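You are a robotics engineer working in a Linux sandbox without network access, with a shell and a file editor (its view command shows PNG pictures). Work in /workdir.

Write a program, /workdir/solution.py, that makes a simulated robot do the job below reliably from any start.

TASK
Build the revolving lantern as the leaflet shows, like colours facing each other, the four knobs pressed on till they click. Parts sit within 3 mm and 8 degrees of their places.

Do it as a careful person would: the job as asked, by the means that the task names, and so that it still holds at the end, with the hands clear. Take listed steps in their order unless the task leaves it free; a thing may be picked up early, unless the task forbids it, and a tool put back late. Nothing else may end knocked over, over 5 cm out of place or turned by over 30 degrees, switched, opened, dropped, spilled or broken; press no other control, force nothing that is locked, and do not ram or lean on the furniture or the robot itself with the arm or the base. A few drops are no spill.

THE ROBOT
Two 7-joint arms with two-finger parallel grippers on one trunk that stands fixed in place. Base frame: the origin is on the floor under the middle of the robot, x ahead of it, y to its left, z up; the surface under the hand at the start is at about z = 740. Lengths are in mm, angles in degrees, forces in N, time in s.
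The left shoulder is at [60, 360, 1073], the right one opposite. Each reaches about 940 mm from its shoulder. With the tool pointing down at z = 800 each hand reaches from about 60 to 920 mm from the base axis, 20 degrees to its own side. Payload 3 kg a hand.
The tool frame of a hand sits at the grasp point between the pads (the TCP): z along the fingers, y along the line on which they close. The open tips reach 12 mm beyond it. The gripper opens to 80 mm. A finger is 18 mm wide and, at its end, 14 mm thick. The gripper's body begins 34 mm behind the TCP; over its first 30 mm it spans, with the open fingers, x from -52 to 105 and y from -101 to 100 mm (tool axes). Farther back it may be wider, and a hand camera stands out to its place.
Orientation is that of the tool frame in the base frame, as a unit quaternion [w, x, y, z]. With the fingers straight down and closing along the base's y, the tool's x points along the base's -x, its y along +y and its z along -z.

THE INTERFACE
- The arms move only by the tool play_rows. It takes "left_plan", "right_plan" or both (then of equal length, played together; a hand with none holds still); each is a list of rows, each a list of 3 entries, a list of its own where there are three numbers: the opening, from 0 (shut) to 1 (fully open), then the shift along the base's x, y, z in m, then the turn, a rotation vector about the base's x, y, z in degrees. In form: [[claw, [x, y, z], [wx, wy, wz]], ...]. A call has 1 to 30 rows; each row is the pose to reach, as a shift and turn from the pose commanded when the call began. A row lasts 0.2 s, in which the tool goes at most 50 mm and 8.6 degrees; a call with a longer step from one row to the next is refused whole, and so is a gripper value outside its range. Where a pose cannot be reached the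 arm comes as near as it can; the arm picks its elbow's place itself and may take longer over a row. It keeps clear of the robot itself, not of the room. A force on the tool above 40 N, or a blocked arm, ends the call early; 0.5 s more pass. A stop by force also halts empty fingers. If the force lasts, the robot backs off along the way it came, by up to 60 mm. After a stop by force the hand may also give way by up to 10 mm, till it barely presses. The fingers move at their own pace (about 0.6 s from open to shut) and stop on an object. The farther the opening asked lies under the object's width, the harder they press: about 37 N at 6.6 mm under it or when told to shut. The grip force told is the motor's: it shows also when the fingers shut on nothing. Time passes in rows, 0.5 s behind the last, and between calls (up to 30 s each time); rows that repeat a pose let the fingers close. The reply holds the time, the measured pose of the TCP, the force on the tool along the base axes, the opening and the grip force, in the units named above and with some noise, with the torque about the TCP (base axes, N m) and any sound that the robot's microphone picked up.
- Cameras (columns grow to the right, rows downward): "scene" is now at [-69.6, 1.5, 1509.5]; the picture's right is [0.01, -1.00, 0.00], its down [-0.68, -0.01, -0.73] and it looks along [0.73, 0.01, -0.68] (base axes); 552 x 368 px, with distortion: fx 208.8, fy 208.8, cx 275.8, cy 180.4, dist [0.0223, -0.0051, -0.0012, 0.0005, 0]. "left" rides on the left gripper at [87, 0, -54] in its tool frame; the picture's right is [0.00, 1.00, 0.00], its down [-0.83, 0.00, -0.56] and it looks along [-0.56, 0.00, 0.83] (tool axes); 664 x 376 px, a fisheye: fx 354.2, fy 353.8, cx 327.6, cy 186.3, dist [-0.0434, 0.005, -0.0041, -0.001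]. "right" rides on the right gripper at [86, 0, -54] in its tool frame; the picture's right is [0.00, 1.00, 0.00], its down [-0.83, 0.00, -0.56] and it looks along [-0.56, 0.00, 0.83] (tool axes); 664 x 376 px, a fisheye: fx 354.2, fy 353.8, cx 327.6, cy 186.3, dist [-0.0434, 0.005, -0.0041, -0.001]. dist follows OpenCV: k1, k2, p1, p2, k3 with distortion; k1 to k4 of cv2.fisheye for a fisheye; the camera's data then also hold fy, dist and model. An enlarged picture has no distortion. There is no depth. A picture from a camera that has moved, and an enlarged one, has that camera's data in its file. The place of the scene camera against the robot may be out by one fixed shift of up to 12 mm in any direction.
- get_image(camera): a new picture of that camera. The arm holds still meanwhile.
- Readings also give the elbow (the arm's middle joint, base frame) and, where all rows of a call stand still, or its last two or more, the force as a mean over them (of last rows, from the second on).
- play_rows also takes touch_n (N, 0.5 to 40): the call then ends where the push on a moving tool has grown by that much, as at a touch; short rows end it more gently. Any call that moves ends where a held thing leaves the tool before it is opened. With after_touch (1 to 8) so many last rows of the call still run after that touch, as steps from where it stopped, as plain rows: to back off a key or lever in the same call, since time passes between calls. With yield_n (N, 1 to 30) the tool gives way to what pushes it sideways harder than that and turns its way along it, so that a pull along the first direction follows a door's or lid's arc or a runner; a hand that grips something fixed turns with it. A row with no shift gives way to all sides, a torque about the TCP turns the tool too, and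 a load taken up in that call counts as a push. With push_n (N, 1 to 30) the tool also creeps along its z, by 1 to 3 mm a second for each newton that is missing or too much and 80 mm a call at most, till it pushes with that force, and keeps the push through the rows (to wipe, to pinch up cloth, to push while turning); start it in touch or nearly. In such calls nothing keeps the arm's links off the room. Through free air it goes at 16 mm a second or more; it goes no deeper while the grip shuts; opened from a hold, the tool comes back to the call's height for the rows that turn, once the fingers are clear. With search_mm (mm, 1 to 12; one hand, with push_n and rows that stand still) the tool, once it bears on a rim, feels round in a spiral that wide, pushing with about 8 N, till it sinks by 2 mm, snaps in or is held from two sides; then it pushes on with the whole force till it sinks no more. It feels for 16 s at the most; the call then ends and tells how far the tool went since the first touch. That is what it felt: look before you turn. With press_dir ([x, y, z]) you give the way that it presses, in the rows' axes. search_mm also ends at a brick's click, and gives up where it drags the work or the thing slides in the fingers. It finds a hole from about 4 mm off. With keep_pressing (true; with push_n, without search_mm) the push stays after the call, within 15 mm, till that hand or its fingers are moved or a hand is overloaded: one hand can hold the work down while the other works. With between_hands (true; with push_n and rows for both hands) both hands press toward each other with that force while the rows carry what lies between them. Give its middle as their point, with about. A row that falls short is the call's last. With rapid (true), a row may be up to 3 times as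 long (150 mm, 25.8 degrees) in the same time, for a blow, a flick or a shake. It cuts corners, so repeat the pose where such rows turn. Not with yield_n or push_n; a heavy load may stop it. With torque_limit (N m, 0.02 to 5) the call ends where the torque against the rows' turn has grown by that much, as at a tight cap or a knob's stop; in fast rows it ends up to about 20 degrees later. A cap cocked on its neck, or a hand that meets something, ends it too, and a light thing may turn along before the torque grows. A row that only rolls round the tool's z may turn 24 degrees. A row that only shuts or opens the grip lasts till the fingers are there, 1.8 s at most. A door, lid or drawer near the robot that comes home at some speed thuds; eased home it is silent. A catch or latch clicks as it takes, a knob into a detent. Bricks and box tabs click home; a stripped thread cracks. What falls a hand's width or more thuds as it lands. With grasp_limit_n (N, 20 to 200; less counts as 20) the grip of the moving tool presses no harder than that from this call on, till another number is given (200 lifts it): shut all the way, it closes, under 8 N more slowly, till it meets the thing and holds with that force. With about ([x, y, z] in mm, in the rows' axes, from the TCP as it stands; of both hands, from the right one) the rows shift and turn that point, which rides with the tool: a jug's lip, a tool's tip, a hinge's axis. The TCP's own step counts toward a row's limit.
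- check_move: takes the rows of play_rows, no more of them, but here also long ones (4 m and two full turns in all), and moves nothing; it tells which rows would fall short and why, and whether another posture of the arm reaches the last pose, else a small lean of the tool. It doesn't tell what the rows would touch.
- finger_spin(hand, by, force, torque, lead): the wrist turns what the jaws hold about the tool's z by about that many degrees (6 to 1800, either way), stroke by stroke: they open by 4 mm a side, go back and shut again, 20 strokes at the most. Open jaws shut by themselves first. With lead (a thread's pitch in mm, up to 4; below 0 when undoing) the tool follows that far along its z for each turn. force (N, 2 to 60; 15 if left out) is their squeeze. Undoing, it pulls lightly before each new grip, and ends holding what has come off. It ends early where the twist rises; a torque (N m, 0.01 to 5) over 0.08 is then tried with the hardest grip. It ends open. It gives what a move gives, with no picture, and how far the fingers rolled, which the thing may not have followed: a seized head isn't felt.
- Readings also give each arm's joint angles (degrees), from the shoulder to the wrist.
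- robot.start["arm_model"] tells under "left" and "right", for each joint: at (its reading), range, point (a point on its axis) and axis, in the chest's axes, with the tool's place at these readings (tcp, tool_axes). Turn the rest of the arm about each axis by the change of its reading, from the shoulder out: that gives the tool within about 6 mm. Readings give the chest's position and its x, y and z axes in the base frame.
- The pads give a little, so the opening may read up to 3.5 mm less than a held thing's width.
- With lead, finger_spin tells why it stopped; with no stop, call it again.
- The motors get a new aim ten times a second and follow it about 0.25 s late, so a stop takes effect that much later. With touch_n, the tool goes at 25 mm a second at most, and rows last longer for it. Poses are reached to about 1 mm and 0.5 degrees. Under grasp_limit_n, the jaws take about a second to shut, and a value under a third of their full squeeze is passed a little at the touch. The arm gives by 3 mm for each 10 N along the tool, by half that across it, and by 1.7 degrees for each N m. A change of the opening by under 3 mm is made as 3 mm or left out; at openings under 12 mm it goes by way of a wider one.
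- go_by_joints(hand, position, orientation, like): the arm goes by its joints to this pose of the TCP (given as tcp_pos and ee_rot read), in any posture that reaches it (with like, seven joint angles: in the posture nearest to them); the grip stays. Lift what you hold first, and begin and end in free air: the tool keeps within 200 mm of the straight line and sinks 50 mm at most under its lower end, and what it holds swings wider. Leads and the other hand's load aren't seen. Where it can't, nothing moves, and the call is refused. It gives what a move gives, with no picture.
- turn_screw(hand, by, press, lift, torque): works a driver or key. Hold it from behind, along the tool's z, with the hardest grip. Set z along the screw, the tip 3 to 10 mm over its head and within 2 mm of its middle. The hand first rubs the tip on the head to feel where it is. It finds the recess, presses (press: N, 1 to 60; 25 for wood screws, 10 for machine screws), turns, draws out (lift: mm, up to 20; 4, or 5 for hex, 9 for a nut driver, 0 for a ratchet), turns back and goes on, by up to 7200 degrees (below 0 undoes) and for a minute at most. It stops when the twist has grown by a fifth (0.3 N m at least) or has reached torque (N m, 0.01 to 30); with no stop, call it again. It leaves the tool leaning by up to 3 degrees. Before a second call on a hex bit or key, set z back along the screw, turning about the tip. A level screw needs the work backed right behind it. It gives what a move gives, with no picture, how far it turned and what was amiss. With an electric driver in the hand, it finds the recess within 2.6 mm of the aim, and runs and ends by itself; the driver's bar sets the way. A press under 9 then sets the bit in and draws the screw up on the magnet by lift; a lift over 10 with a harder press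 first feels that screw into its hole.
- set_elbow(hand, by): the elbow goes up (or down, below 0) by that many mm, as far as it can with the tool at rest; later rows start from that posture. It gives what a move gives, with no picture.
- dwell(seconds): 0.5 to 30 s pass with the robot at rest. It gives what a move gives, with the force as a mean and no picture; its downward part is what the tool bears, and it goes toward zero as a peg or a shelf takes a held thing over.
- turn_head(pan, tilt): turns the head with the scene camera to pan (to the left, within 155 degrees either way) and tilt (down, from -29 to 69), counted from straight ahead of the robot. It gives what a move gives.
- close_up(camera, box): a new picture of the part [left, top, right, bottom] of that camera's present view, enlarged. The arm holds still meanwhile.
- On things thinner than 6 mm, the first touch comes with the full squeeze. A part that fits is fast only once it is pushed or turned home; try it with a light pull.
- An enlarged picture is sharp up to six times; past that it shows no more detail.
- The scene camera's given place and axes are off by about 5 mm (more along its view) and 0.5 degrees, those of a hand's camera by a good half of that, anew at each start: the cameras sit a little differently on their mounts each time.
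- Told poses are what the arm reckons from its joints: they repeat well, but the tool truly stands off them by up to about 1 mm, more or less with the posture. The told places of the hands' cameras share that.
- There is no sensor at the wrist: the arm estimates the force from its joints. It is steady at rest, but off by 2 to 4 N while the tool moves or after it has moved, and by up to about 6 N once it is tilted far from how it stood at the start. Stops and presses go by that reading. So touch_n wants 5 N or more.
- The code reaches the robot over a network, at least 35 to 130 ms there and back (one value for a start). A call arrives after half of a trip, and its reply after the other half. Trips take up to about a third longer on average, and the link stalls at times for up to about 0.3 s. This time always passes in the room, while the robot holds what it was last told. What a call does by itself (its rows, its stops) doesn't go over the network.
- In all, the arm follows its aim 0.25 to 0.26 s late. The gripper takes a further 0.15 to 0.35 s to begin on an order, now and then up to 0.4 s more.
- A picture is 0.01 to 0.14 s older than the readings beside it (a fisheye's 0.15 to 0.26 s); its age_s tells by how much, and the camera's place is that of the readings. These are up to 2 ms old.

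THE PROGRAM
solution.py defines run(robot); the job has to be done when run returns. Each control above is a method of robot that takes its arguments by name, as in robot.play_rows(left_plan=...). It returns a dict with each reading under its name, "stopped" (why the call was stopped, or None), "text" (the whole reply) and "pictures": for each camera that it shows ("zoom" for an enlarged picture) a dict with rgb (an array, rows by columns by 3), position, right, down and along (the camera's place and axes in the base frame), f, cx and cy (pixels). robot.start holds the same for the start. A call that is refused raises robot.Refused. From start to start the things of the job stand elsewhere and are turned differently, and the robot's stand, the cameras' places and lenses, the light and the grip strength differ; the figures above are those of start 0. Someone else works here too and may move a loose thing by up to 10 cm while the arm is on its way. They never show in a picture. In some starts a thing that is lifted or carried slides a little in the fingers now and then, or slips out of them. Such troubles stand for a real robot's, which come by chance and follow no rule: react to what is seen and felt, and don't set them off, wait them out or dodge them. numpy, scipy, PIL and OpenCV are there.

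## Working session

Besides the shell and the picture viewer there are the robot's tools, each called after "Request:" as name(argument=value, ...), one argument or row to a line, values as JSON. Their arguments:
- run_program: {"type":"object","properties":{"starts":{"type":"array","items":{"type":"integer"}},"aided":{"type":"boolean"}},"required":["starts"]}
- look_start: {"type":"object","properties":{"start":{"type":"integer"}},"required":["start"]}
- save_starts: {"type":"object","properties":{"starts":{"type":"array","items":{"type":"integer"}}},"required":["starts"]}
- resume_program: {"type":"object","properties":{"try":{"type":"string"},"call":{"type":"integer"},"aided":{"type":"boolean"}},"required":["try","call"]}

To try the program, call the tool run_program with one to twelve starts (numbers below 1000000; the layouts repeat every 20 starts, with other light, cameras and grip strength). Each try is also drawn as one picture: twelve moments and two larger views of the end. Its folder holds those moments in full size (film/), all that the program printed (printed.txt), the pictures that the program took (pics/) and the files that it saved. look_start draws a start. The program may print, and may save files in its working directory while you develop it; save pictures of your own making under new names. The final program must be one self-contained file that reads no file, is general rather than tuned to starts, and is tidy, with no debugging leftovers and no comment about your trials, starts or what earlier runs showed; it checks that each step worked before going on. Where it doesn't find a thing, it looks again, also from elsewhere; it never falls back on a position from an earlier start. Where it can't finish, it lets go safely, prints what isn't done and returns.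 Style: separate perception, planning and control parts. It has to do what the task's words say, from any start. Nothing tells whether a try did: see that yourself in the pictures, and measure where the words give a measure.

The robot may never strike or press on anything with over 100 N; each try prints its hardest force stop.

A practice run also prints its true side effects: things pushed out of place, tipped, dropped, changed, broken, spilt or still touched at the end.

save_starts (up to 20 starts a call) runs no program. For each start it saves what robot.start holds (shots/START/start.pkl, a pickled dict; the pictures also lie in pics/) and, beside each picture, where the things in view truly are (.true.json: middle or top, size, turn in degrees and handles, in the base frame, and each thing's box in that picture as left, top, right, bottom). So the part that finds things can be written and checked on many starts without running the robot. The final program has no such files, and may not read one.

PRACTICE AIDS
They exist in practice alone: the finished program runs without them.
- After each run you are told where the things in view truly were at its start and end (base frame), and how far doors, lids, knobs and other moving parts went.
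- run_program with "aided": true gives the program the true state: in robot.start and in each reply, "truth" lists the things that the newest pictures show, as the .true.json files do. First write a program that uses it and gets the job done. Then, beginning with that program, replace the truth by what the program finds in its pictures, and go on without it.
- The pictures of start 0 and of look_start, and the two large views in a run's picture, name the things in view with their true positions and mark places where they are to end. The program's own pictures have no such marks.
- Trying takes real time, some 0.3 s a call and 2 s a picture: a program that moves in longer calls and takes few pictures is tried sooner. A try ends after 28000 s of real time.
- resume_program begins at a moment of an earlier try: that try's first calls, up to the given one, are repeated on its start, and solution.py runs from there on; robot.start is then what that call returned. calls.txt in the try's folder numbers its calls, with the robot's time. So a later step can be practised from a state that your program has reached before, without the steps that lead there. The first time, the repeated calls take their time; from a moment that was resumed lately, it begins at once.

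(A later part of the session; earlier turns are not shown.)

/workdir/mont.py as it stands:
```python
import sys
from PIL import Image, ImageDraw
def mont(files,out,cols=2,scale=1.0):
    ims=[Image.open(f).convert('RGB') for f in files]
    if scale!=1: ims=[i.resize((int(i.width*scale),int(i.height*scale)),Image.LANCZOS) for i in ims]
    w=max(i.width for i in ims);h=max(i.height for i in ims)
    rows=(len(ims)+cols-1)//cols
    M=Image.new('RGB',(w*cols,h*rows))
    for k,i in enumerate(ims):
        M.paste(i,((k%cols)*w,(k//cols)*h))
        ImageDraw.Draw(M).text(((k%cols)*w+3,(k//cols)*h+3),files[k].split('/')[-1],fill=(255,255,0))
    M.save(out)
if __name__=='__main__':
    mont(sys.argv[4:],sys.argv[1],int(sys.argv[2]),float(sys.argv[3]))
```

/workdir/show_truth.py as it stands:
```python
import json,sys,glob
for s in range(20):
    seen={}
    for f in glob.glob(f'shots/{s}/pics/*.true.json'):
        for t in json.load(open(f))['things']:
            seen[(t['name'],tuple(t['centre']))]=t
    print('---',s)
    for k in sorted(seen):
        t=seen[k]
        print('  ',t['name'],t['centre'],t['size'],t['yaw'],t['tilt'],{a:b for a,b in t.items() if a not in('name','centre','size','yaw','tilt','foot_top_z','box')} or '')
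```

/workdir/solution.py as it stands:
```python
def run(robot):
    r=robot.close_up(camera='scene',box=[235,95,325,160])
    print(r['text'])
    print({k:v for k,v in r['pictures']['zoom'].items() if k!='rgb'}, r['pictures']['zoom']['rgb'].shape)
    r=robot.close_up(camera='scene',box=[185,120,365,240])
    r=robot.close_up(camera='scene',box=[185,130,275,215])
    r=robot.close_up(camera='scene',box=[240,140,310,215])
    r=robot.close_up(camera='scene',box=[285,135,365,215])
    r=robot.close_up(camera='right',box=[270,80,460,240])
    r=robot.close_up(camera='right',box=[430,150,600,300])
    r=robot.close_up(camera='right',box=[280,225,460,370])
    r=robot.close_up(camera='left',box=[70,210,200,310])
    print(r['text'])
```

View /tmp/m1.png

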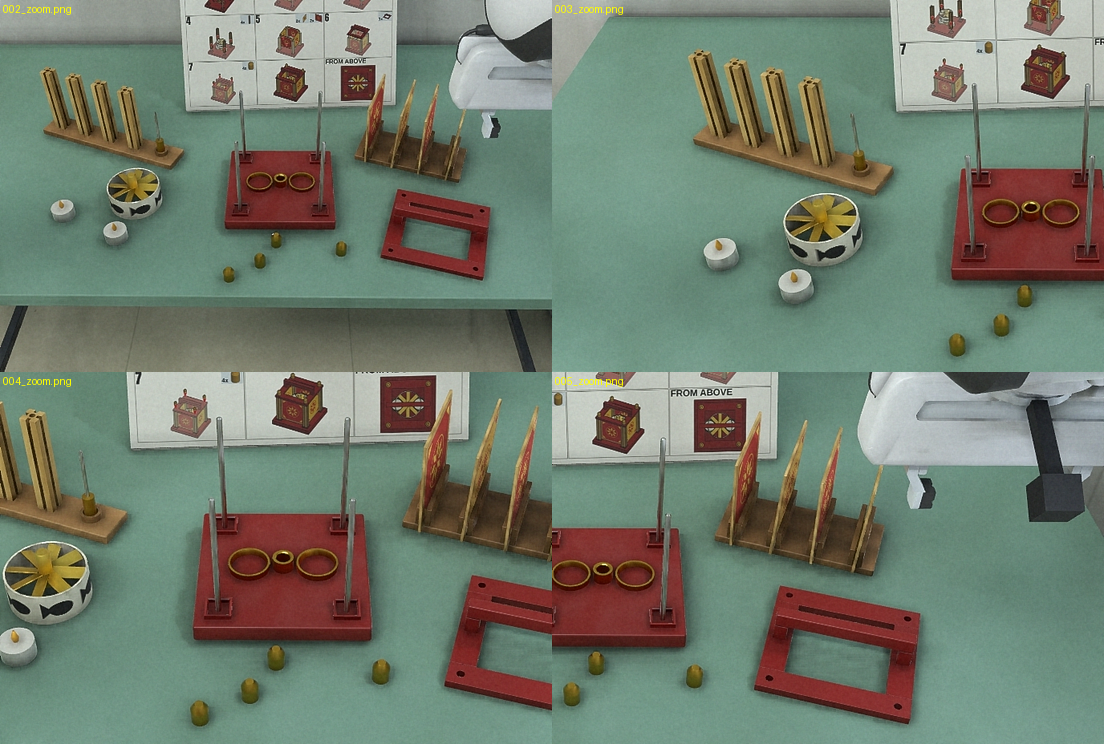

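View /tmp/m2.png

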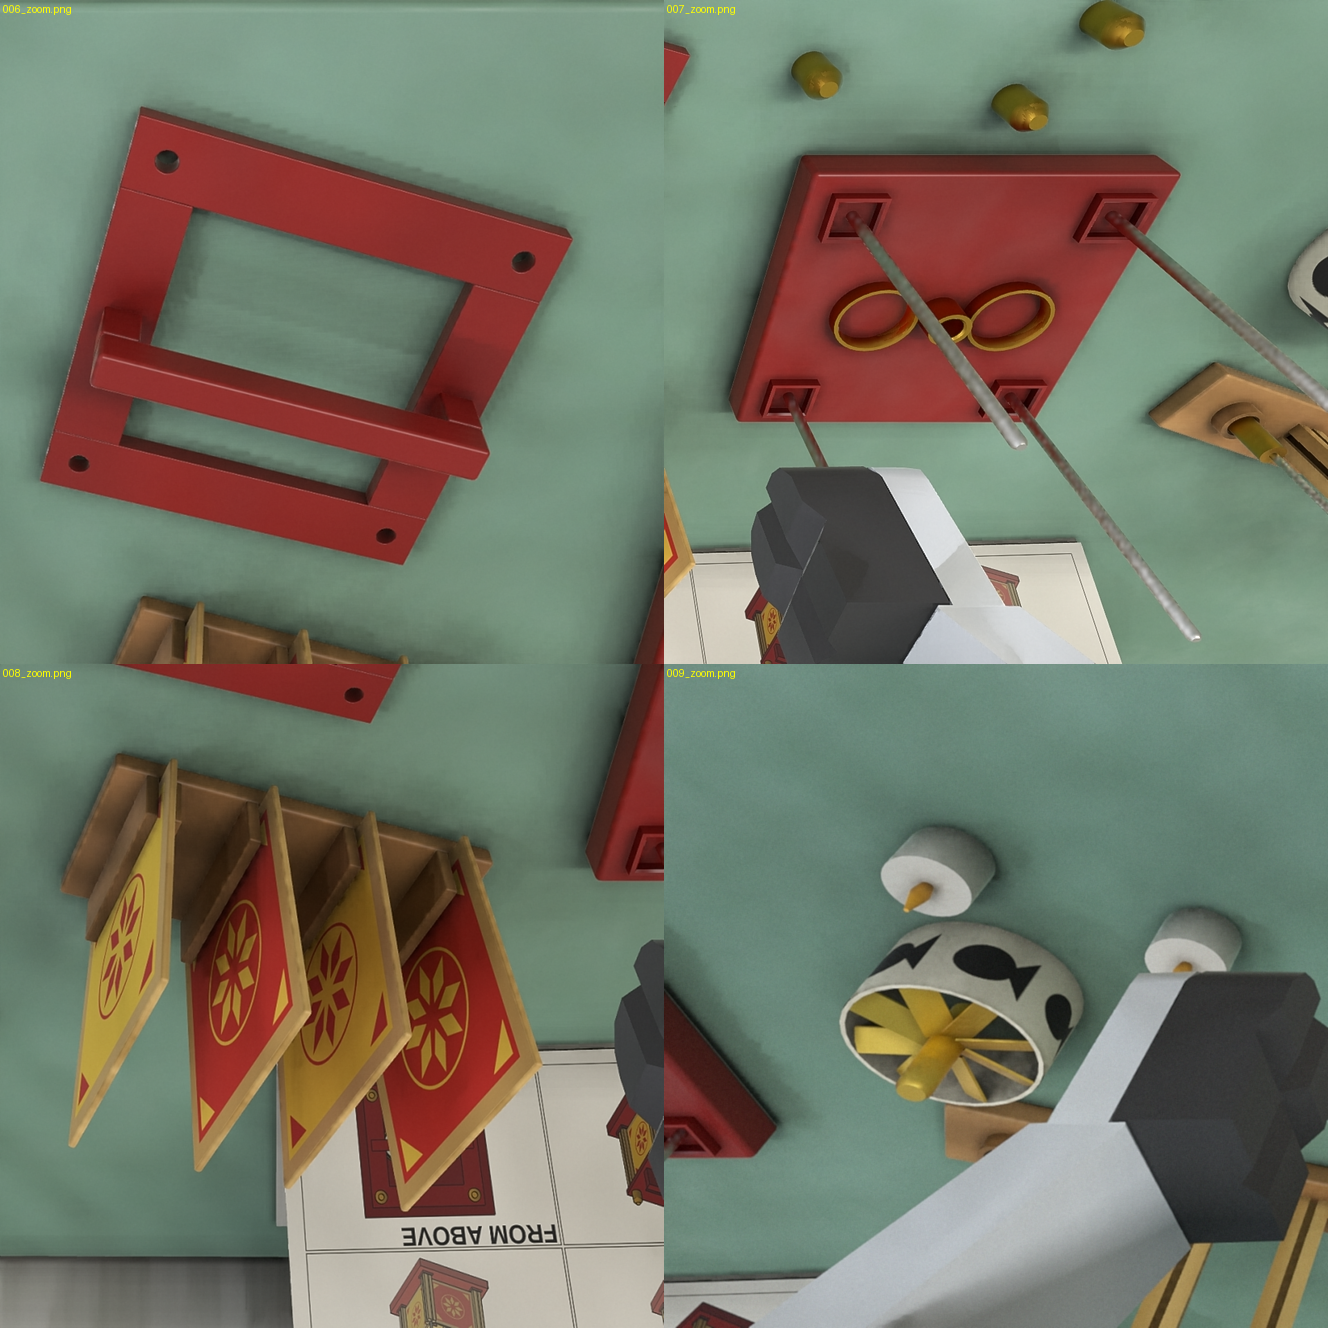

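```bash
cd /workdir; python3 mont.py /tmp/m1.png 3 1 $(for i in 1 2 3 4 5 6 7 8 9; do echo shots/$i/pics/000_scene.png; done); python3 mont.py /tmp/m2.png 3 1 $(for i in 10 11 12 13 14 15 16 17 18 19; do echo shots/$i/pics/000_scene.png; done); python3 show_truth.py | awk '{print}' | grep -v -E "post|panel" | tail -n +60 | cut -c1-90; python3 - <<'E'
import pickle
for s in range(20):
    d=pickle.load(open(f'shots/{s}/start.pkl','rb'))
    print(s,d['left_tcp_pos'],d['right_tcp_pos'],d['chest position'],d['head pan, tilt'],d['pictures']['scene']['position'],d['pictures']['scene']['f'],d['pictures']['right']['f'],d['pictures']['right']['rgb'].shape, d['pictures']['scene']['rgb'].shape)
E
```

```text
   lantern top [632.0, -233.0, 762.0] [156.0, 156.0, 44.0] -102.0 0 
   shadow wheel [745.0, 264.0, 771.0] [87.0, 85.0, 62.0] -105.0 0 
   tea light [601.0, 255.0, 757.0] [36.0, 36.0, 34.0] -101.0 0 
   tea light [640.0, 379.0, 757.0] [36.0, 36.0, 34.0] -63.0 0 
--- 7
   lantern base [741.0, 77.0, 824.0] [180.0, 180.0, 167.0] -81.0 0 
   lantern knob [563.0, 127.0, 751.0] [17.0, 17.0, 23.0] -120.0 0 
   lantern knob [609.0, 180.0, 751.0] [17.0, 17.0, 23.0] -67.0 0 
   lantern spindle [844.0, 244.0, 798.0] [14.0, 14.0, 93.0] -84.0 0 
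   lantern top [664.0, -255.0, 762.0] [156.0, 156.0, 44.0] -84.0 0 
   shadow wheel [718.0, 271.0, 771.0] [87.0, 85.0, 62.0] -95.0 0 
   tea light [555.0, 212.0, 757.0] [36.0, 36.0, 34.0] -92.0 0 
   tea light [630.0, 238.0, 757.0] [36.0, 36.0, 34.0] -93.0 0 
--- 8
   lantern base [754.0, 81.0, 824.0] [180.0, 180.0, 167.0] -84.0 0 
   lantern knob [586.0, 197.0, 751.0] [17.0, 17.0, 23.0] -72.0 0 
   lantern knob [623.0, 122.0, 751.0] [17.0, 17.0, 23.0] -107.0 0 
   lantern spindle [843.0, 281.0, 798.0] [14.0, 14.0, 93.0] -90.0 0 
   lantern top [659.0, -171.0, 762.0] [156.0, 156.0, 44.0] -79.0 0 
   shadow wheel [750.0, 250.0, 771.0] [87.0, 85.0, 62.0] -85.0 0 
   tea light [593.0, 325.0, 757.0] [36.0, 36.0, 34.0] -84.0 0 
   tea light [667.0, 253.0, 757.0] [36.0, 36.0, 34.0] -99.0 0 
--- 9
   lantern base [781.0, 27.0, 824.0] [180.0, 180.0, 167.0] -72.0 0 
   lantern knob [630.0, -42.0, 751.0] [17.0, 17.0, 23.0] -90.0 0 
   lantern knob [635.0, 197.0, 751.0] [17.0, 17.0, 23.0] -113.0 0 
   lantern spindle [871.0, 240.0, 798.0] [14.0, 14.0, 93.0] -75.0 0 
   lantern top [658.0, -230.0, 762.0] [156.0, 156.0, 44.0] -96.0 0 
   shadow wheel [711.0, 246.0, 771.0] [87.0, 85.0, 62.0] -100.0 0 
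   tea light [580.0, 257.0, 757.0] [36.0, 36.0, 34.0] -76.0 0 
   tea light [638.0, 378.0, 757.0] [36.0, 36.0, 34.0] -72.0 0 
--- 10
   lantern base [745.0, 20.0, 824.0] [180.0, 180.0, 167.0] -96.0 0 
   lantern knob [585.0, 184.0, 751.0] [17.0, 17.0, 23.0] -64.0 0 
   lantern knob [615.0, 63.0, 751.0] [17.0, 17.0, 23.0] -114.0 0 
   lantern spindle [881.0, 185.0, 798.0] [14.0, 14.0, 93.0] -86.0 0 
   lantern top [653.0, -251.0, 762.0] [156.0, 156.0, 44.0] -89.0 0 
   shadow wheel [728.0, 263.0, 771.0] [87.0, 85.0, 62.0] -88.0 0 
   tea light [639.0, 171.0, 757.0] [36.0, 36.0, 34.0] -109.0 0 
   tea light [640.0, 391.0, 757.0] [36.0, 36.0, 34.0] -123.0 0 
--- 11
   lantern base [740.0, 22.0, 824.0] [180.0, 180.0, 167.0] -126.0 0 
   lantern knob [567.0, 107.0, 751.0] [17.0, 17.0, 23.0] -52.0 0 
   lantern knob [603.0, 174.0, 751.0] [17.0, 17.0, 23.0] -85.0 0 
   lantern spindle [838.0, 216.0, 798.0] [14.0, 14.0, 93.0] -93.0 0 
   lantern top [643.0, -214.0, 762.0] [156.0, 156.0, 44.0] -76.0 0 
   shadow wheel [747.0, 246.0, 771.0] [87.0, 85.0, 62.0] -93.0 0 
   tea light [597.0, 348.0, 757.0] [36.0, 36.0, 34.0] -56.0 0 
   tea light [631.0, 250.0, 757.0] [36.0, 36.0, 34.0] -121.0 0 
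--- 12
   lantern base [795.0, 65.0, 824.0] [180.0, 180.0, 167.0] -103.0 0 
   lantern knob [653.0, 3.0, 751.0] [17.0, 17.0, 23.0] -104.0 0 
   lantern knob [655.0, 86.0, 751.0] [17.0, 17.0, 23.0] -77.0 0 
   lantern spindle [819.0, 251.0, 798.0] [14.0, 14.0, 93.0] -103.0 0 
   lantern top [658.0, -265.0, 762.0] [156.0, 156.0, 44.0] -89.0 0 
   shadow wheel [716.0, 239.0, 771.0] [87.0, 85.0, 62.0] -86.0 0 
   tea light [587.0, 128.0, 757.0] [36.0, 36.0, 34.0] -58.0 0 
   tea light [624.0, 277.0, 757.0] [36.0, 36.0, 34.0] -62.0 0 
--- 13
   lantern base [795.0, 65.0, 824.0] [180.0, 180.0, 167.0] -106.0 0 
   lantern knob [637.0, 51.0, 751.0] [17.0, 17.0, 23.0] -75.0 0 
   lantern knob [640.0, 164.0, 751.0] [17.0, 17.0, 23.0] -115.0 0 
   lantern spindle [860.0, 270.0, 798.0] [14.0, 14.0, 93.0] -102.0 0 
   lantern top [663.0, -186.0, 762.0] [156.0, 156.0, 44.0] -92.0 0 
   shadow wheel [726.0, 294.0, 771.0] [87.0, 85.0, 62.0] -75.0 0 
   tea light [575.0, 269.0, 757.0] [36.0, 36.0, 34.0] -84.0 0 
   tea light [689.0, 398.0, 757.0] [36.0, 36.0, 34.0] -92.0 0 
--- 14
   lantern base [767.0, 14.0, 824.0] [180.0, 180.0, 167.0] -75.0 0 
   lantern knob [573.0, 104.0, 751.0] [17.0, 17.0, 23.0] -69.0 0 
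   lantern knob [641.0, 190.0, 751.0] [17.0, 17.0, 23.0] -108.0 0 
   lantern spindle [896.0, 275.0, 798.0] [14.0, 14.0, 93.0] -73.0 0 
   lantern top [663.0, -244.0, 762.0] [156.0, 156.0, 44.0] -67.0 0 
   shadow wheel [737.0, 232.0, 771.0] [87.0, 85.0, 62.0] -98.0 0 
   tea light [589.0, 200.0, 757.0] [36.0, 36.0, 34.0] -64.0 0 
   tea light [601.0, 359.0, 757.0] [36.0, 36.0, 34.0] -89.0 0 
--- 15
   lantern base [715.0, 47.0, 824.0] [180.0, 180.0, 167.0] -87.0 0 
   lantern knob [572.0, 157.0, 751.0] [17.0, 17.0, 23.0] -123.0 0 
   lantern knob [579.0, 97.0, 751.0] [17.0, 17.0, 23.0] -68.0 0 
   lantern spindle [824.0, 199.0, 798.0] [14.0, 14.0, 93.0] -95.0 0 
   lantern top [652.0, -198.0, 762.0] [156.0, 156.0, 44.0] -82.0 0 
   shadow wheel [732.0, 210.0, 771.0] [87.0, 85.0, 62.0] -90.0 0 
   tea light [610.0, 238.0, 757.0] [36.0, 36.0, 34.0] -57.0 0 
   tea light [644.0, 339.0, 757.0] [36.0, 36.0, 34.0] -91.0 0 
--- 16
   lantern base [798.0, 51.0, 824.0] [180.0, 180.0, 167.0] -117.0 0 
   lantern knob [556.0, -12.0, 751.0] [17.0, 17.0, 23.0] -92.0 0 
   lantern knob [610.0, 194.0, 751.0] [17.0, 17.0, 23.0] -60.0 0 
   lantern spindle [850.0, 280.0, 798.0] [14.0, 14.0, 93.0] -89.0 0 
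   lantern top [641.0, -229.0, 762.0] [156.0, 156.0, 44.0] -79.0 0 
   shadow wheel [732.0, 261.0, 771.0] [87.0, 85.0, 62.0] -97.0 0 
   tea light [604.0, 250.0, 757.0] [36.0, 36.0, 34.0] -106.0 0 
   tea light [731.0, 375.0, 757.0] [36.0, 36.0, 34.0] -70.0 0 
--- 17
   lantern base [753.0, 12.0, 824.0] [180.0, 180.0, 167.0] -96.0 0 
   lantern knob [619.0, 67.0, 751.0] [17.0, 17.0, 23.0] -102.0 0 
   lantern knob [661.0, 151.0, 751.0] [17.0, 17.0, 23.0] -64.0 0 
   lantern spindle [901.0, 207.0, 798.0] [14.0, 14.0, 93.0] -76.0 0 
   lantern top [642.0, -246.0, 762.0] [156.0, 156.0, 44.0] -112.0 0 
   shadow wheel [756.0, 287.0, 771.0] [87.0, 85.0, 62.0] -89.0 0 
   tea light [622.0, 202.0, 757.0] [36.0, 36.0, 34.0] -62.0 0 
   tea light [640.0, 293.0, 757.0] [36.0, 36.0, 34.0] -118.0 0 
--- 18
   lantern base [789.0, 60.0, 824.0] [180.0, 180.0, 167.0] -71.0 0 
   lantern knob [575.0, 197.0, 751.0] [17.0, 17.0, 23.0] -104.0 0 
   lantern knob [594.0, 98.0, 751.0] [17.0, 17.0, 23.0] -90.0 0 
   lantern spindle [832.0, 252.0, 798.0] [14.0, 14.0, 93.0] -96.0 0 
   lantern top [689.0, -202.0, 762.0] [156.0, 156.0, 44.0] -90.0 0 
   shadow wheel [715.0, 294.0, 771.0] [87.0, 85.0, 62.0] -58.0 0 
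   tea light [592.0, 330.0, 757.0] [36.0, 36.0, 34.0] -112.0 0 
   tea light [610.0, 266.0, 757.0] [36.0, 36.0, 34.0] -104.0 0 
--- 19
   lantern base [751.0, 20.0, 824.0] [180.0, 180.0, 167.0] -58.0 0 
   lantern knob [627.0, 194.0, 751.0] [17.0, 17.0, 23.0] -114.0 0 
   lantern knob [685.0, 172.0, 751.0] [17.0, 17.0, 23.0] -116.0 0 
   lantern spindle [844.0, 262.0, 798.0] [14.0, 14.0, 93.0] -91.0 0 
   lantern top [648.0, -207.0, 762.0] [156.0, 156.0, 44.0] -85.0 0 
   shadow wheel [760.0, 298.0, 771.0] [87.0, 85.0, 62.0] -90.0 0 
   tea light [568.0, 158.0, 757.0] [36.0, 36.0, 34.0] -109.0 0 
   tea light [573.0, 347.0, 757.0] [36.0, 36.0, 34.0] -56.0 0 
0 [387.7, 623.3, 1047.6] [511.4, -279.0, 1063.9] [-0.1, 0.1, 1073.1] [0.9, 42.9] [-6.9600e+01  1.5000e+00  1.5095e+03] 208.8 354.2 (376, 664, 3) (368, 552, 3)
1 [381.1, 630.6, 1042.8] [611.8, -320.4, 1036.6] [-0.0, -0.1, 1072.9] [-1.7, 42.4] [ -69.2   -2.9 1510.2] 216.2 354.2 (376, 664, 3) (368, 552, 3)
2 [577.6, 276.8, 1058.6] [540.1, -289.9, 1073.6] [0.0, -0.1, 1073.1] [-4.7, 44.3] [ -71.3   -7.6 1507.3] 255.0 354.2 (376, 664, 3) (368, 552, 3)
3 [639.5, 229.3, 1049.9] [572.1, -231.9, 998.9] [0.0, -0.0, 1073.0] [2.9, 43.9] [ -70.8    4.8 1507.9] 272.5 354.2 (376, 664, 3) (368, 552, 3)
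4 [364.8, 648.4, 1039.7] [546.7, -224.1, 1069.1] [-0.1, 0.3, 1073.1] [3.5, 44.4] [ -71.3    5.6 1506.9] 275.2 354.2 (376, 664, 3) (368, 552, 3)
5 [585.9, 286.4, 1006.1] [533.7, -211.2, 989.2] [-0.0, -0.2, 1073.0] [3.8, 43.1] [ -70.     6.3 1509.1] 274.2 354.2 (376, 664, 3) (368, 552, 3)
6 [632.8, 254.7, 1017.3] [596.4, -302.9, 1066.9] [-0.0, -0.1, 1073.2] [2.5, 42.6] [ -69.5    4.2 1509.9] 268.0 354.2 (376, 664, 3) (368, 552, 3)
7 [607.7, 246.1, 1018.7] [572.9, -284.9, 1023.8] [-0.0, 0.1, 1073.1] [-4.2, 44.7] [ -71.7   -6.8 1506.4] 250.1 354.2 (376, 664, 3) (368, 552, 3)
8 [605.3, 240.9, 1092.7] [563.9, -179.4, 989.2] [0.1, 0.1, 1073.2] [1.3, 42.9] [ -69.8    2.1 1509.3] 283.3 354.2 (376, 664, 3) (368, 552, 3)
9 [530.2, 285.3, 1024.9] [549.9, -235.2, 1042.0] [0.1, -0.0, 1073.0] [0.3, 43.2] [-6.990e+01  6.000e-01  1.509e+03] 231.7 354.2 (376, 664, 3) (368, 552, 3)
10 [377.3, 635.4, 1023.9] [479.8, -202.3, 1057.9] [0.1, 0.2, 1073.0] [-0.6, 44.2] [-7.0900e+01 -1.0000e+00  1.5074e+03] 277.1 354.2 (376, 664, 3) (368, 552, 3)
11 [625.0, 182.3, 1021.6] [502.6, -212.5, 989.8] [0.1, -0.1, 1072.8] [-2.2, 44.9] [ -71.7   -3.4 1506.1] 209.3 354.2 (376, 664, 3) (368, 552, 3)
12 [608.4, 224.1, 1010.8] [629.3, -294.2, 1019.9] [-0.0, -0.1, 1072.9] [-1.4, 43.0] [ -69.8   -2.3 1509.3] 230.1 354.2 (376, 664, 3) (368, 552, 3)
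13 [668.2, 202.4, 1079.8] [570.1, -253.4, 1075.1] [0.1, -0.1, 1073.0] [2.3, 43.8] [ -70.6    3.8 1508. ] 230.9 354.2 (376, 664, 3) (368, 552, 3)
14 [509.0, 132.1, 1071.4] [526.9, -303.2, 1089.5] [-0.1, 0.1, 1073.1] [0.8, 33.3] [-6.200e+01  1.500e+00  1.526e+03] 263.3 354.2 (376, 664, 3) (368, 552, 3)
15 [377.5, 634.6, 1011.4] [543.5, -308.6, 1082.7] [0.1, -0.1, 1073.0] [4.7, 43.5] [ -70.5    7.7 1508.6] 253.2 354.2 (376, 664, 3) (368, 552, 3)
16 [589.7, 260.6, 1040.9] [528.3, -222.4, 1071.3] [0.0, 0.1, 1072.8] [6.4, 35.3] [ -64.    11.3 1522.5] 261.6 354.2 (376, 664, 3) (368, 552, 3)
17 [386.0, 624.9, 1063.3] [515.1, -284.0, 992.4] [-0.0, -0.0, 1073.1] [1.4, 46.1] [ -72.8    2.3 1504.4] 285.1 354.2 (376, 664, 3) (368, 552, 3)
18 [633.4, 225.4, 1046.9] [554.8, -310.3, 1002.0] [-0.0, 0.1, 1073.0] [-2.5, 43.5] [ -70.3   -4.1 1508.5] 209.4 354.2 (376, 664, 3) (368, 552, 3)
19 [375.6, 636.9, 1061.8] [510.7, -268.4, 1053.9] [-0.0, 0.0, 1073.1] [0.5, 44.0] [-7.0700e+01  9.0000e-01  1.5076e+03] 208.7 354.2 (376, 664, 3) (368, 552, 3)
```

View /tmp/m1.png

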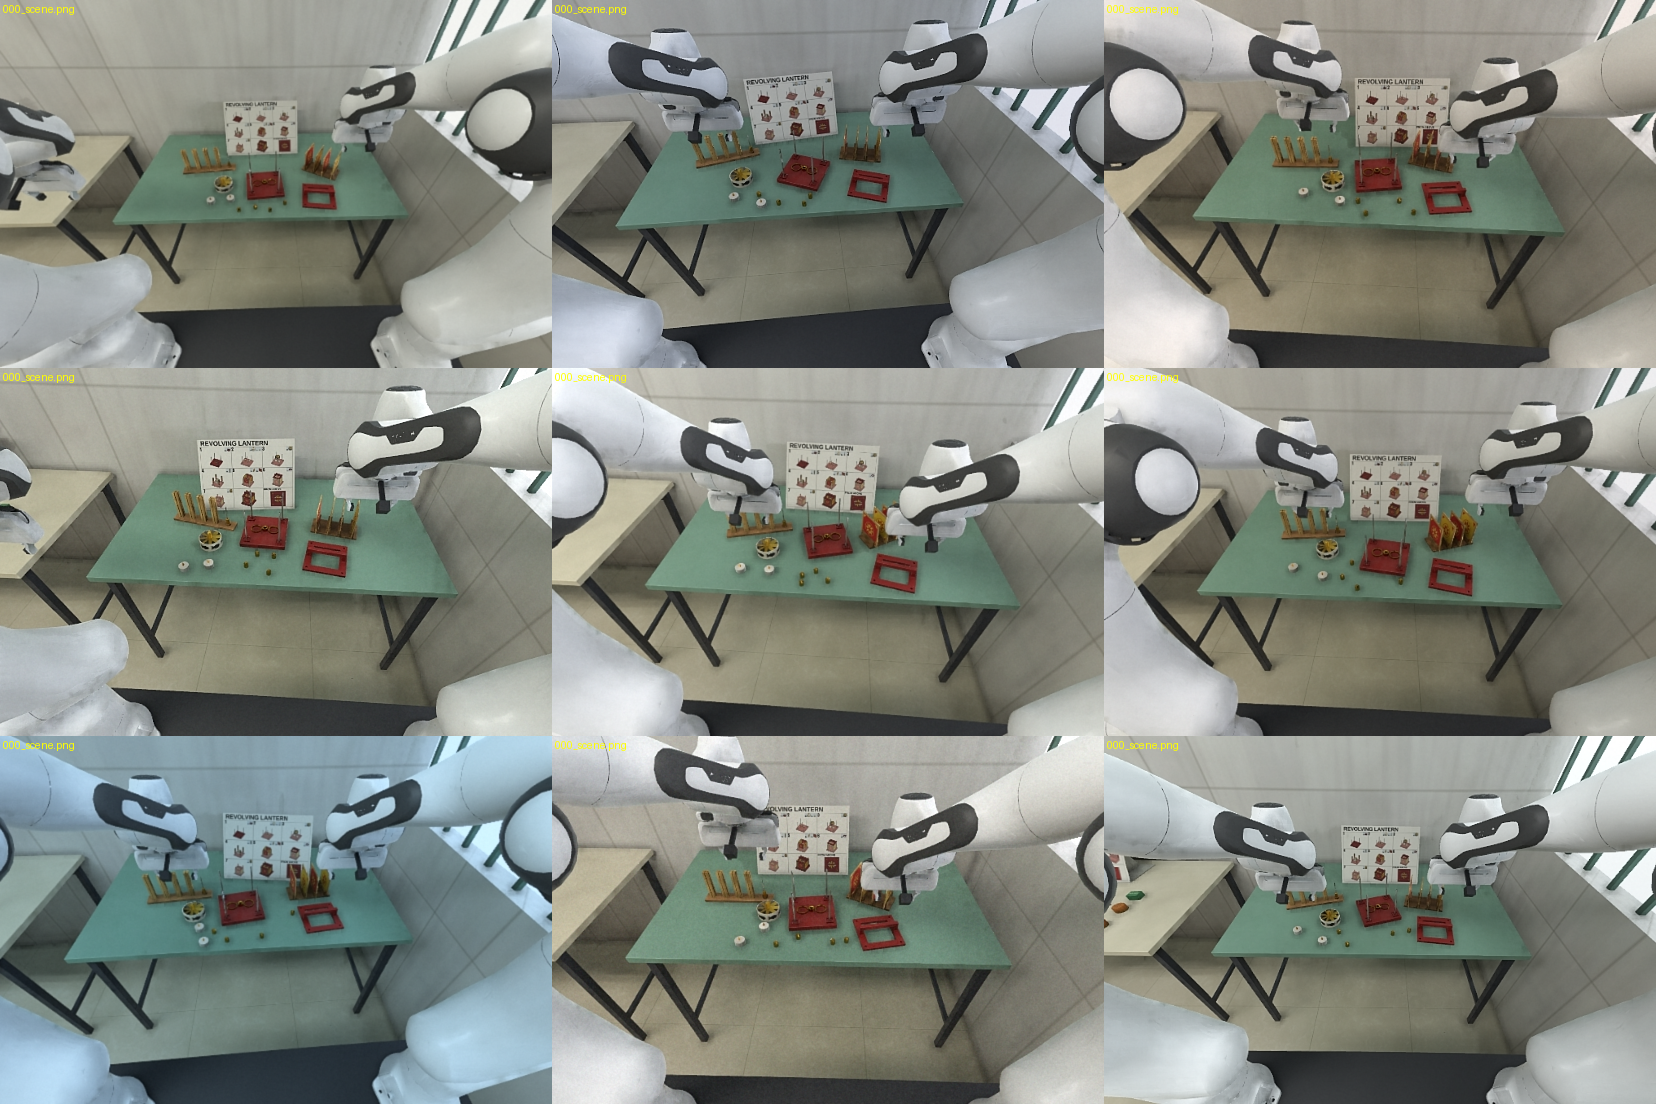

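View /tmp/m2.png

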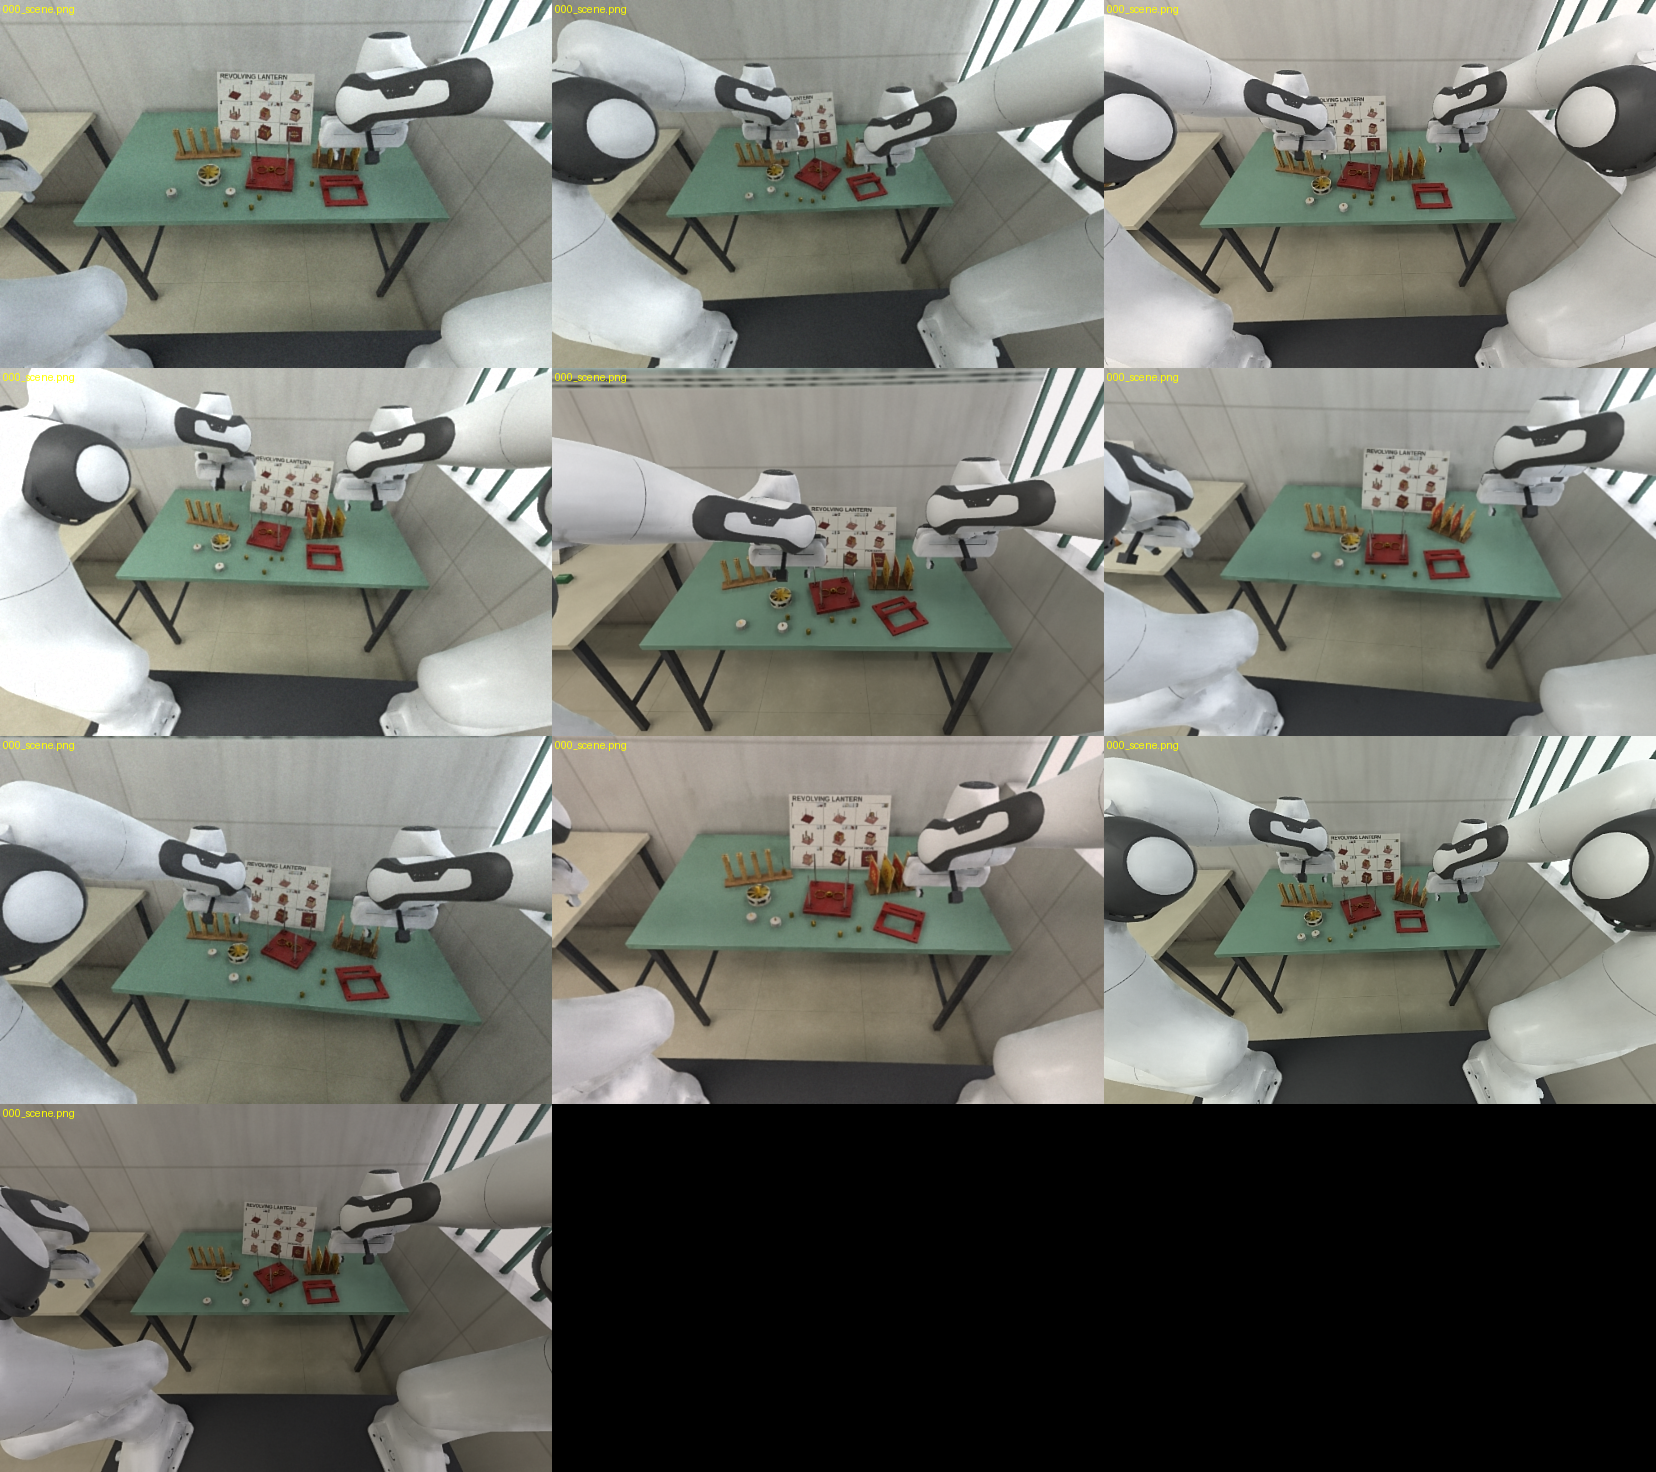

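```bash
mkdir -p /workdir/dev; cd /workdir; cat > dev/lib0.py <<'E'
import numpy as np, cv2, os, pickle, time
from scipy.spatial.transform import Rotation as Rot
np.set_printoptions(precision=2,suppress=True,linewidth=160)
def rz(a): return Rot.from_euler('z',a,degrees=True).as_matrix()
def ry(a): return Rot.from_euler('y',a,degrees=True).as_matrix()
def rx(a): return Rot.from_euler('x',a,degrees=True).as_matrix()
DOWN=np.diag([-1.,1,-1])
def tool(yaw,pitch=0): return rz(yaw)@ry(-pitch)@DOWN   # pitch>0: fingers point away from the camera's side
def quat2R(q): return Rot.from_quat([q[1],q[2],q[3],q[0]]).as_matrix()
def R2quat(R):
    q=Rot.from_matrix(R).as_quat(); return [float(q[3]),float(q[0]),float(q[1]),float(q[2])]
class Bot:
    def __init__(s,robot):
        s.r=robot; s.last=dict(robot.start); s.open={'left':1.0,'right':1.0}; s.n=0
    def upd(s,r):
        for k,v in r.items(): s.last[k]=v
        return r
    def pose(s,h): return np.array(s.last[h+'_tcp_pos'],float),quat2R(s.last[h+'_ee_rot'])
    def move(s,h,p,R=None,op=None,step=40,astep=7,hold=2,**kw):
        p0,R0=s.pose(h)
        if R is None: R=R0
        if op is not None: s.open[h]=op
        d=np.array(p,float)-p0; w=Rot.from_matrix(R@R0.T).as_rotvec(degrees=True)
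        n=int(max(1,np.ceil(np.linalg.norm(d)/step),np.ceil(np.linalg.norm(w)/astep)))
        if n+hold>30:
            s.move(h,p0+d/2,Rot.from_rotvec(w/2,degrees=True).as_matrix()@R0,step=step,astep=astep,hold=0)
            return s.move(h,p,R,step=step,astep=astep,hold=hold,**kw)
        rows=[[s.open[h],list(d*min(1,k/n)/1000),list(w*min(1,k/n))] for k in range(1,n+1+hold)]
        r=s.upd(s.r.play_rows(**{h+'_plan':rows},**kw))
        p1,R1=s.pose(h)
        print(h,'->',np.array(p),'err',p1-p,Rot.from_matrix(R1@R.T).as_rotvec(degrees=True),'q',r[h+'_joint angles'],'F',r[h+'_force'],r['stopped'],list(r['pictures']))
        return r
    def img(s,cam):
        return s.upd(s.r.get_image(camera=cam))
    def zoom(s,cam,box):
        return s.r.close_up(camera=cam,box=[float(b) for b in box])
    def cam(s,h):
        st=s.r.start; pic=st['pictures'][h]
        p0=np.array(st[h+'_tcp_pos']);R0=quat2R(st[h+'_ee_rot'])
        p,R=s.pose(h)
        C=np.array([pic['right'],pic['down'],pic['along']]).T
        return p+R@R0.T@(pic['position']-p0),R@R0.T@C,pic
    def px(s,h,P):
        c,C,pic=s.cam(h); v=(np.array(P,float)-c)@C
        th=np.arctan2(np.hypot(v[0],v[1]),v[2]);k=pic['dist']
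        td=th*(1+k[0]*th**2+k[1]*th**4+k[2]*th**6+k[3]*th**8)
        u=v[:2]/np.hypot(v[0],v[1])*td
        return np.array([pic['cx']+pic['f']*u[0],pic['cy']+pic['fy']*u[1]]),np.linalg.norm(v)
    def zoom_at(s,h,P,size):
        u,d=s.px(h,P); r=max(size/2/d*354,20)
        box=[max(0,u[0]-r),max(0,u[1]-r),min(664,u[0]+r),min(376,u[1]+r)]
        try: return s.zoom(h,box)
        except s.r.Refused as e: print('refused',e,box)
    def look(s,h,P,R,dist):
        c=np.array([87,0,-54.]);a=np.array([-0.563,0,0.826])
        return s.move(h,np.array(P)-R@(c+a*dist),R)
E
cat > dev/e1.py <<'E'
def run(robot):
    b=Bot(robot)
    print(os.getcwd(), os.path.exists('/workdir/dev'))
    print([m for m in dir(robot) if not m.startswith('_')])
    r=b.move('right',[720,-20,1060],tool(0,45))
    print(r['text'])
    r=b.img('right'); print(r['text'],r.keys())
    b.zoom('right',[180,40,480,340])
    for yy in (60,140,220):
        for xx in (200,280,360):
            pass
    b.move('right',[760,0,1000],tool(0,40))
    b.img('right')
    b.zoom('right',[180,0,480,376])
    b.move('right',[550,-300,1060],tool(0,0))
    b.move('left',[600,350,1050],tool(0,0))
    b.look('left',[876,327,820],tool(-22,20),260)
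    b.img('left')
    b.zoom_at('left',[876,327,876],60)
    b.zoom_at('left',[876,327,760],80)
    b.zoom_at('left',[836,227,800],130)
    b.look('left',[721,254,780],tool(0,0),220)
    b.zoom_at('left',[721,254,775],120)
    b.look('left',[636,271,757],tool(0,0),220)
    b.zoom_at('left',[636,271,757],70)
    b.look('left',[624,14,751],tool(0,0),220)
    b.zoom_at('left',[624,14,751],50)
    b.look('left',[743,8,760],tool(0,-20),330)
    b.img('left')
    b.zoom_at('left',[743,8,760],130)
    b.zoom_at('left',[743-62,8+62,760],60)
    b.zoom_at('left',[743+62,8-62,900],60)
E
cat dev/lib0.py dev/e1.py > solution.py
```

```text
(no output)
```

Request:
run_program(
  starts=[0],
)

```text
start 0: the program ran to its end; ended at 21 s after 24 calls; force stops 0; side effects: none; picture: runs/003_start0/film.png
truly, at the start (base frame, mm): lantern base middle [743.0, 8.0, 824.0], turned -90.0 degrees; lantern post middle [916.0, 427.0, 814.0], turned -112.0 degrees; lantern panel middle [869.0, -161.0, 808.0], turned -20.0 degrees; lantern post middle [896.0, 377.0, 814.0], turned -112.0 degrees; lantern panel middle [852.0, -209.0, 808.0], turned -20.0 degrees; lantern post middle [876.0, 327.0, 814.0], turned -112.0 degrees; lantern panel middle [837.0, -251.0, 808.0], turned -20.0 degrees; lantern post middle [856.0, 277.0, 814.0], turned -112.0 degrees; lantern panel middle [819.0, -300.0, 808.0], turned -20.0 degrees; tea light middle [636.0, 271.0, 757.0], turned -93.0 degrees; tea light middle [686.0, 369.0, 757.0], turned -106.0 degrees; lantern spindle middle [836.0, 227.0, 798.0], turned -112.0 degrees; shadow wheel middle [721.0, 254.0, 771.0], turned -94.0 degrees; lantern top middle [649.0, -246.0, 762.0], turned -106.0 degrees; lantern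 knob middle [554.0, 84.0, 751.0], turned -127.0 degrees; lantern knob middle [624.0, 14.0, 751.0], turned -101.0 degrees
truly, at the end (base frame, mm): lantern base middle [743.0, 8.0, 824.0], turned -90.0 degrees; lantern post middle [916.0, 427.0, 814.0], turned -112.0 degrees; lantern panel middle [869.0, -161.0, 808.0], turned -20.0 degrees; lantern post middle [896.0, 377.0, 814.0], turned -112.0 degrees; lantern panel middle [852.0, -209.0, 808.0], turned -20.0 degrees; lantern post middle [876.0, 327.0, 814.0], turned -112.0 degrees; lantern panel middle [837.0, -251.0, 808.0], turned -20.0 degrees; lantern post middle [856.0, 277.0, 814.0], turned -112.0 degrees; lantern panel middle [819.0, -300.0, 808.0], turned -20.0 degrees; tea light middle [636.0, 271.0, 757.0], turned -93.0 degrees; tea light middle [686.0, 369.0, 757.0], turned -106.0 degrees; lantern spindle middle [836.0, 227.0, 798.0], turned -112.0 degrees; shadow wheel middle [721.0, 254.0, 771.0], turned -94.0 degrees; lantern top middle [649.0, -246.0, 762.0], turned -106.0 degrees; lantern knob middle [554.0, 84.0, 751.0], turned -127.0 degrees; lantern knob middle [624.0, 14.0, 751.0], turned -101.0 degrees
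/workdir/runs/003_start0 True
['Refused', 'start']
right -> [ 720  -20 1060] err [-0.2  0.6 -0.1] [ 0.19 -0.03 -0.17] q [21.5, 21.9, 6.8, 102.2, -58.2, 25.1, 74.5] F [0.4, 2.4, -1.1] None []
time_s: 2.8
left_tcp_pos: [387.4, 623.6, 1047.6]
left_ee_rot: [0.0, 0.0, 1.0, 0.001]
left_force: [0.7, -1.1, 1.9]
left_mean force: [0.79, -1.09, 1.58]
left_wrist_torque: [-0.04, 0.18, 0.02]
left_grip_width: 79.9
left_gripper_force: 0.0
left_joint angles: [-39.0, -20.6, 0.2, 144.1, 0.0, 56.4, -38.9]
left_elbow: [34.2, 338.8, 1398.3]
right_tcp_pos: [719.8, -19.4, 1059.9]
right_ee_rot: [0.383, 0.002, 0.924, 0.001]
right_force: [0.4, 2.4, -1.1]
right_mean force: [1.1, 2.62, -0.22]
right_wrist_torque: [-0.12, -0.04, 0.06]
right_grip_width: 79.9
right_gripper_force: 0.1
right_joint angles: [21.5, 21.9, 6.8, 102.2, -58.2, 25.1, 74.5]
right_elbow: [237.0, -279.8, 1336.1]
right joints allow a turn about the tool's z of: [50.0, -290.0]
chest position: [-0.1, 0.2, 1073.1]
chest axes: [[1.0, 0.0001, 0.0], [-0.0001, 1.0, -0.0001], [0.0, 0.0001, 1.0]]
head pan, tilt: [0.9, 42.9]
taken dict_keys(['stopped', 'text', 'taken', 'pictures'])
right -> [ 760    0 1000] err [ 0.5 -1.   0.2] [-0.37  0.01  0.35] q [20.5, 34.5, 8.7, 90.4, -52.3, 27.5, 67.2] F [1.1, 2.8, -0.2] None []
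right -> [ 550 -300 1060] err [-0.2  0.9 -0.6] [ 0.11 -0.23  0.  ] q [-8.8, -8.8, 15.4, 130.1, 2.8, 58.2, 5.0] F [0.2, 1.5, 0.5] None []
left -> [ 600  350 1050] err [ 0.1  0.1 -0.7] [ 0.   -0.11 -0.11] q [-21.8, -0.1, 22.8, 121.9, 0.0, 58.1, 1.0] F [-1.2, -0.4, 1.0] None []
left -> [773.28 368.5  950.76] err [0.02 0.1  0.14] [0.16 0.26 0.12] q [-24.0, 30.9, 24.7, 102.9, -7.4, 30.8, -20.6] F [-2.0, -1.3, 0.2] None []
left -> [684.14 254.   907.72] err [-0.34 -0.2   0.38] [ 0.11 -0.34  0.  ] q [-6.3, 26.6, 17.3, 108.4, -10.8, 46.3, 16.6] F [-0.2, -1.3, 1.8] None []
left -> [599.14 271.   884.72] err [-0.04  0.8  -0.22] [-0.34  0.11 -0.11] q [-9.2, 16.9, 18.1, 127.9, -8.0, 36.3, 14.7] F [0.0, -2.6, -0.1] None []
left -> [587.14  14.   878.72] err [ 0.06 -1.1   0.18] [ 0.23 -0.11  0.11] q [13.0, 30.2, 21.7, 108.7, -15.9, 43.9, 43.7] F [1.3, -2.1, 0.2] None []
left -> [724.93   8.   999.19] err [-17.73   0.6  -15.09] [ 0.04 -2.39  0.23] q [20.5, 65.8, 20.5, 26.6, -9.7, 104.3, 30.8] F [0.3, -1.6, -0.9] None []
```

```bash
cd /workdir; P=runs/003_start0/pics; ls $P/*.png | xargs -n1 basename | tr '\n' ' '; cat $P/002_zoom.json; python3 mont.py /tmp/m1.png 2 1 $P/002_zoom.png $P/004_zoom.png
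```

```text
000_left.png 000_right.png 000_scene.png 002_right.png 003_zoom.png 005_right.png 006_zoom.png 011_left.png 013_zoom.png 014_zoom.png 015_zoom.png 017_zoom.png 019_zoom.png 022_zoom.png 024_left.png 025_zoom.png 026_zoom.png 027_zoom.png cat: runs/003_start0/pics/002_zoom.json: No such file or directory
Traceback (most recent call last):
  File "/workdir/mont.py", line 14, in <module>
    mont(sys.argv[4:],sys.argv[1],int(sys.argv[2]),float(sys.argv[3]))
    ~~~~^^^^^^^^^^^^^^^^^^^^^^^^^^^^^^^^^^^^^^^^^^^^^^^^^^^^^^^^^^^^^^
  File "/workdir/mont.py", line 4, in mont
    ims=[Image.open(f).convert('RGB') for f in files]
         ~~~~~~~~~~^^^
FileNotFoundError: [Errno 2] No such file or directory: 'runs/003_start0/pics/002_zoom.png'
```

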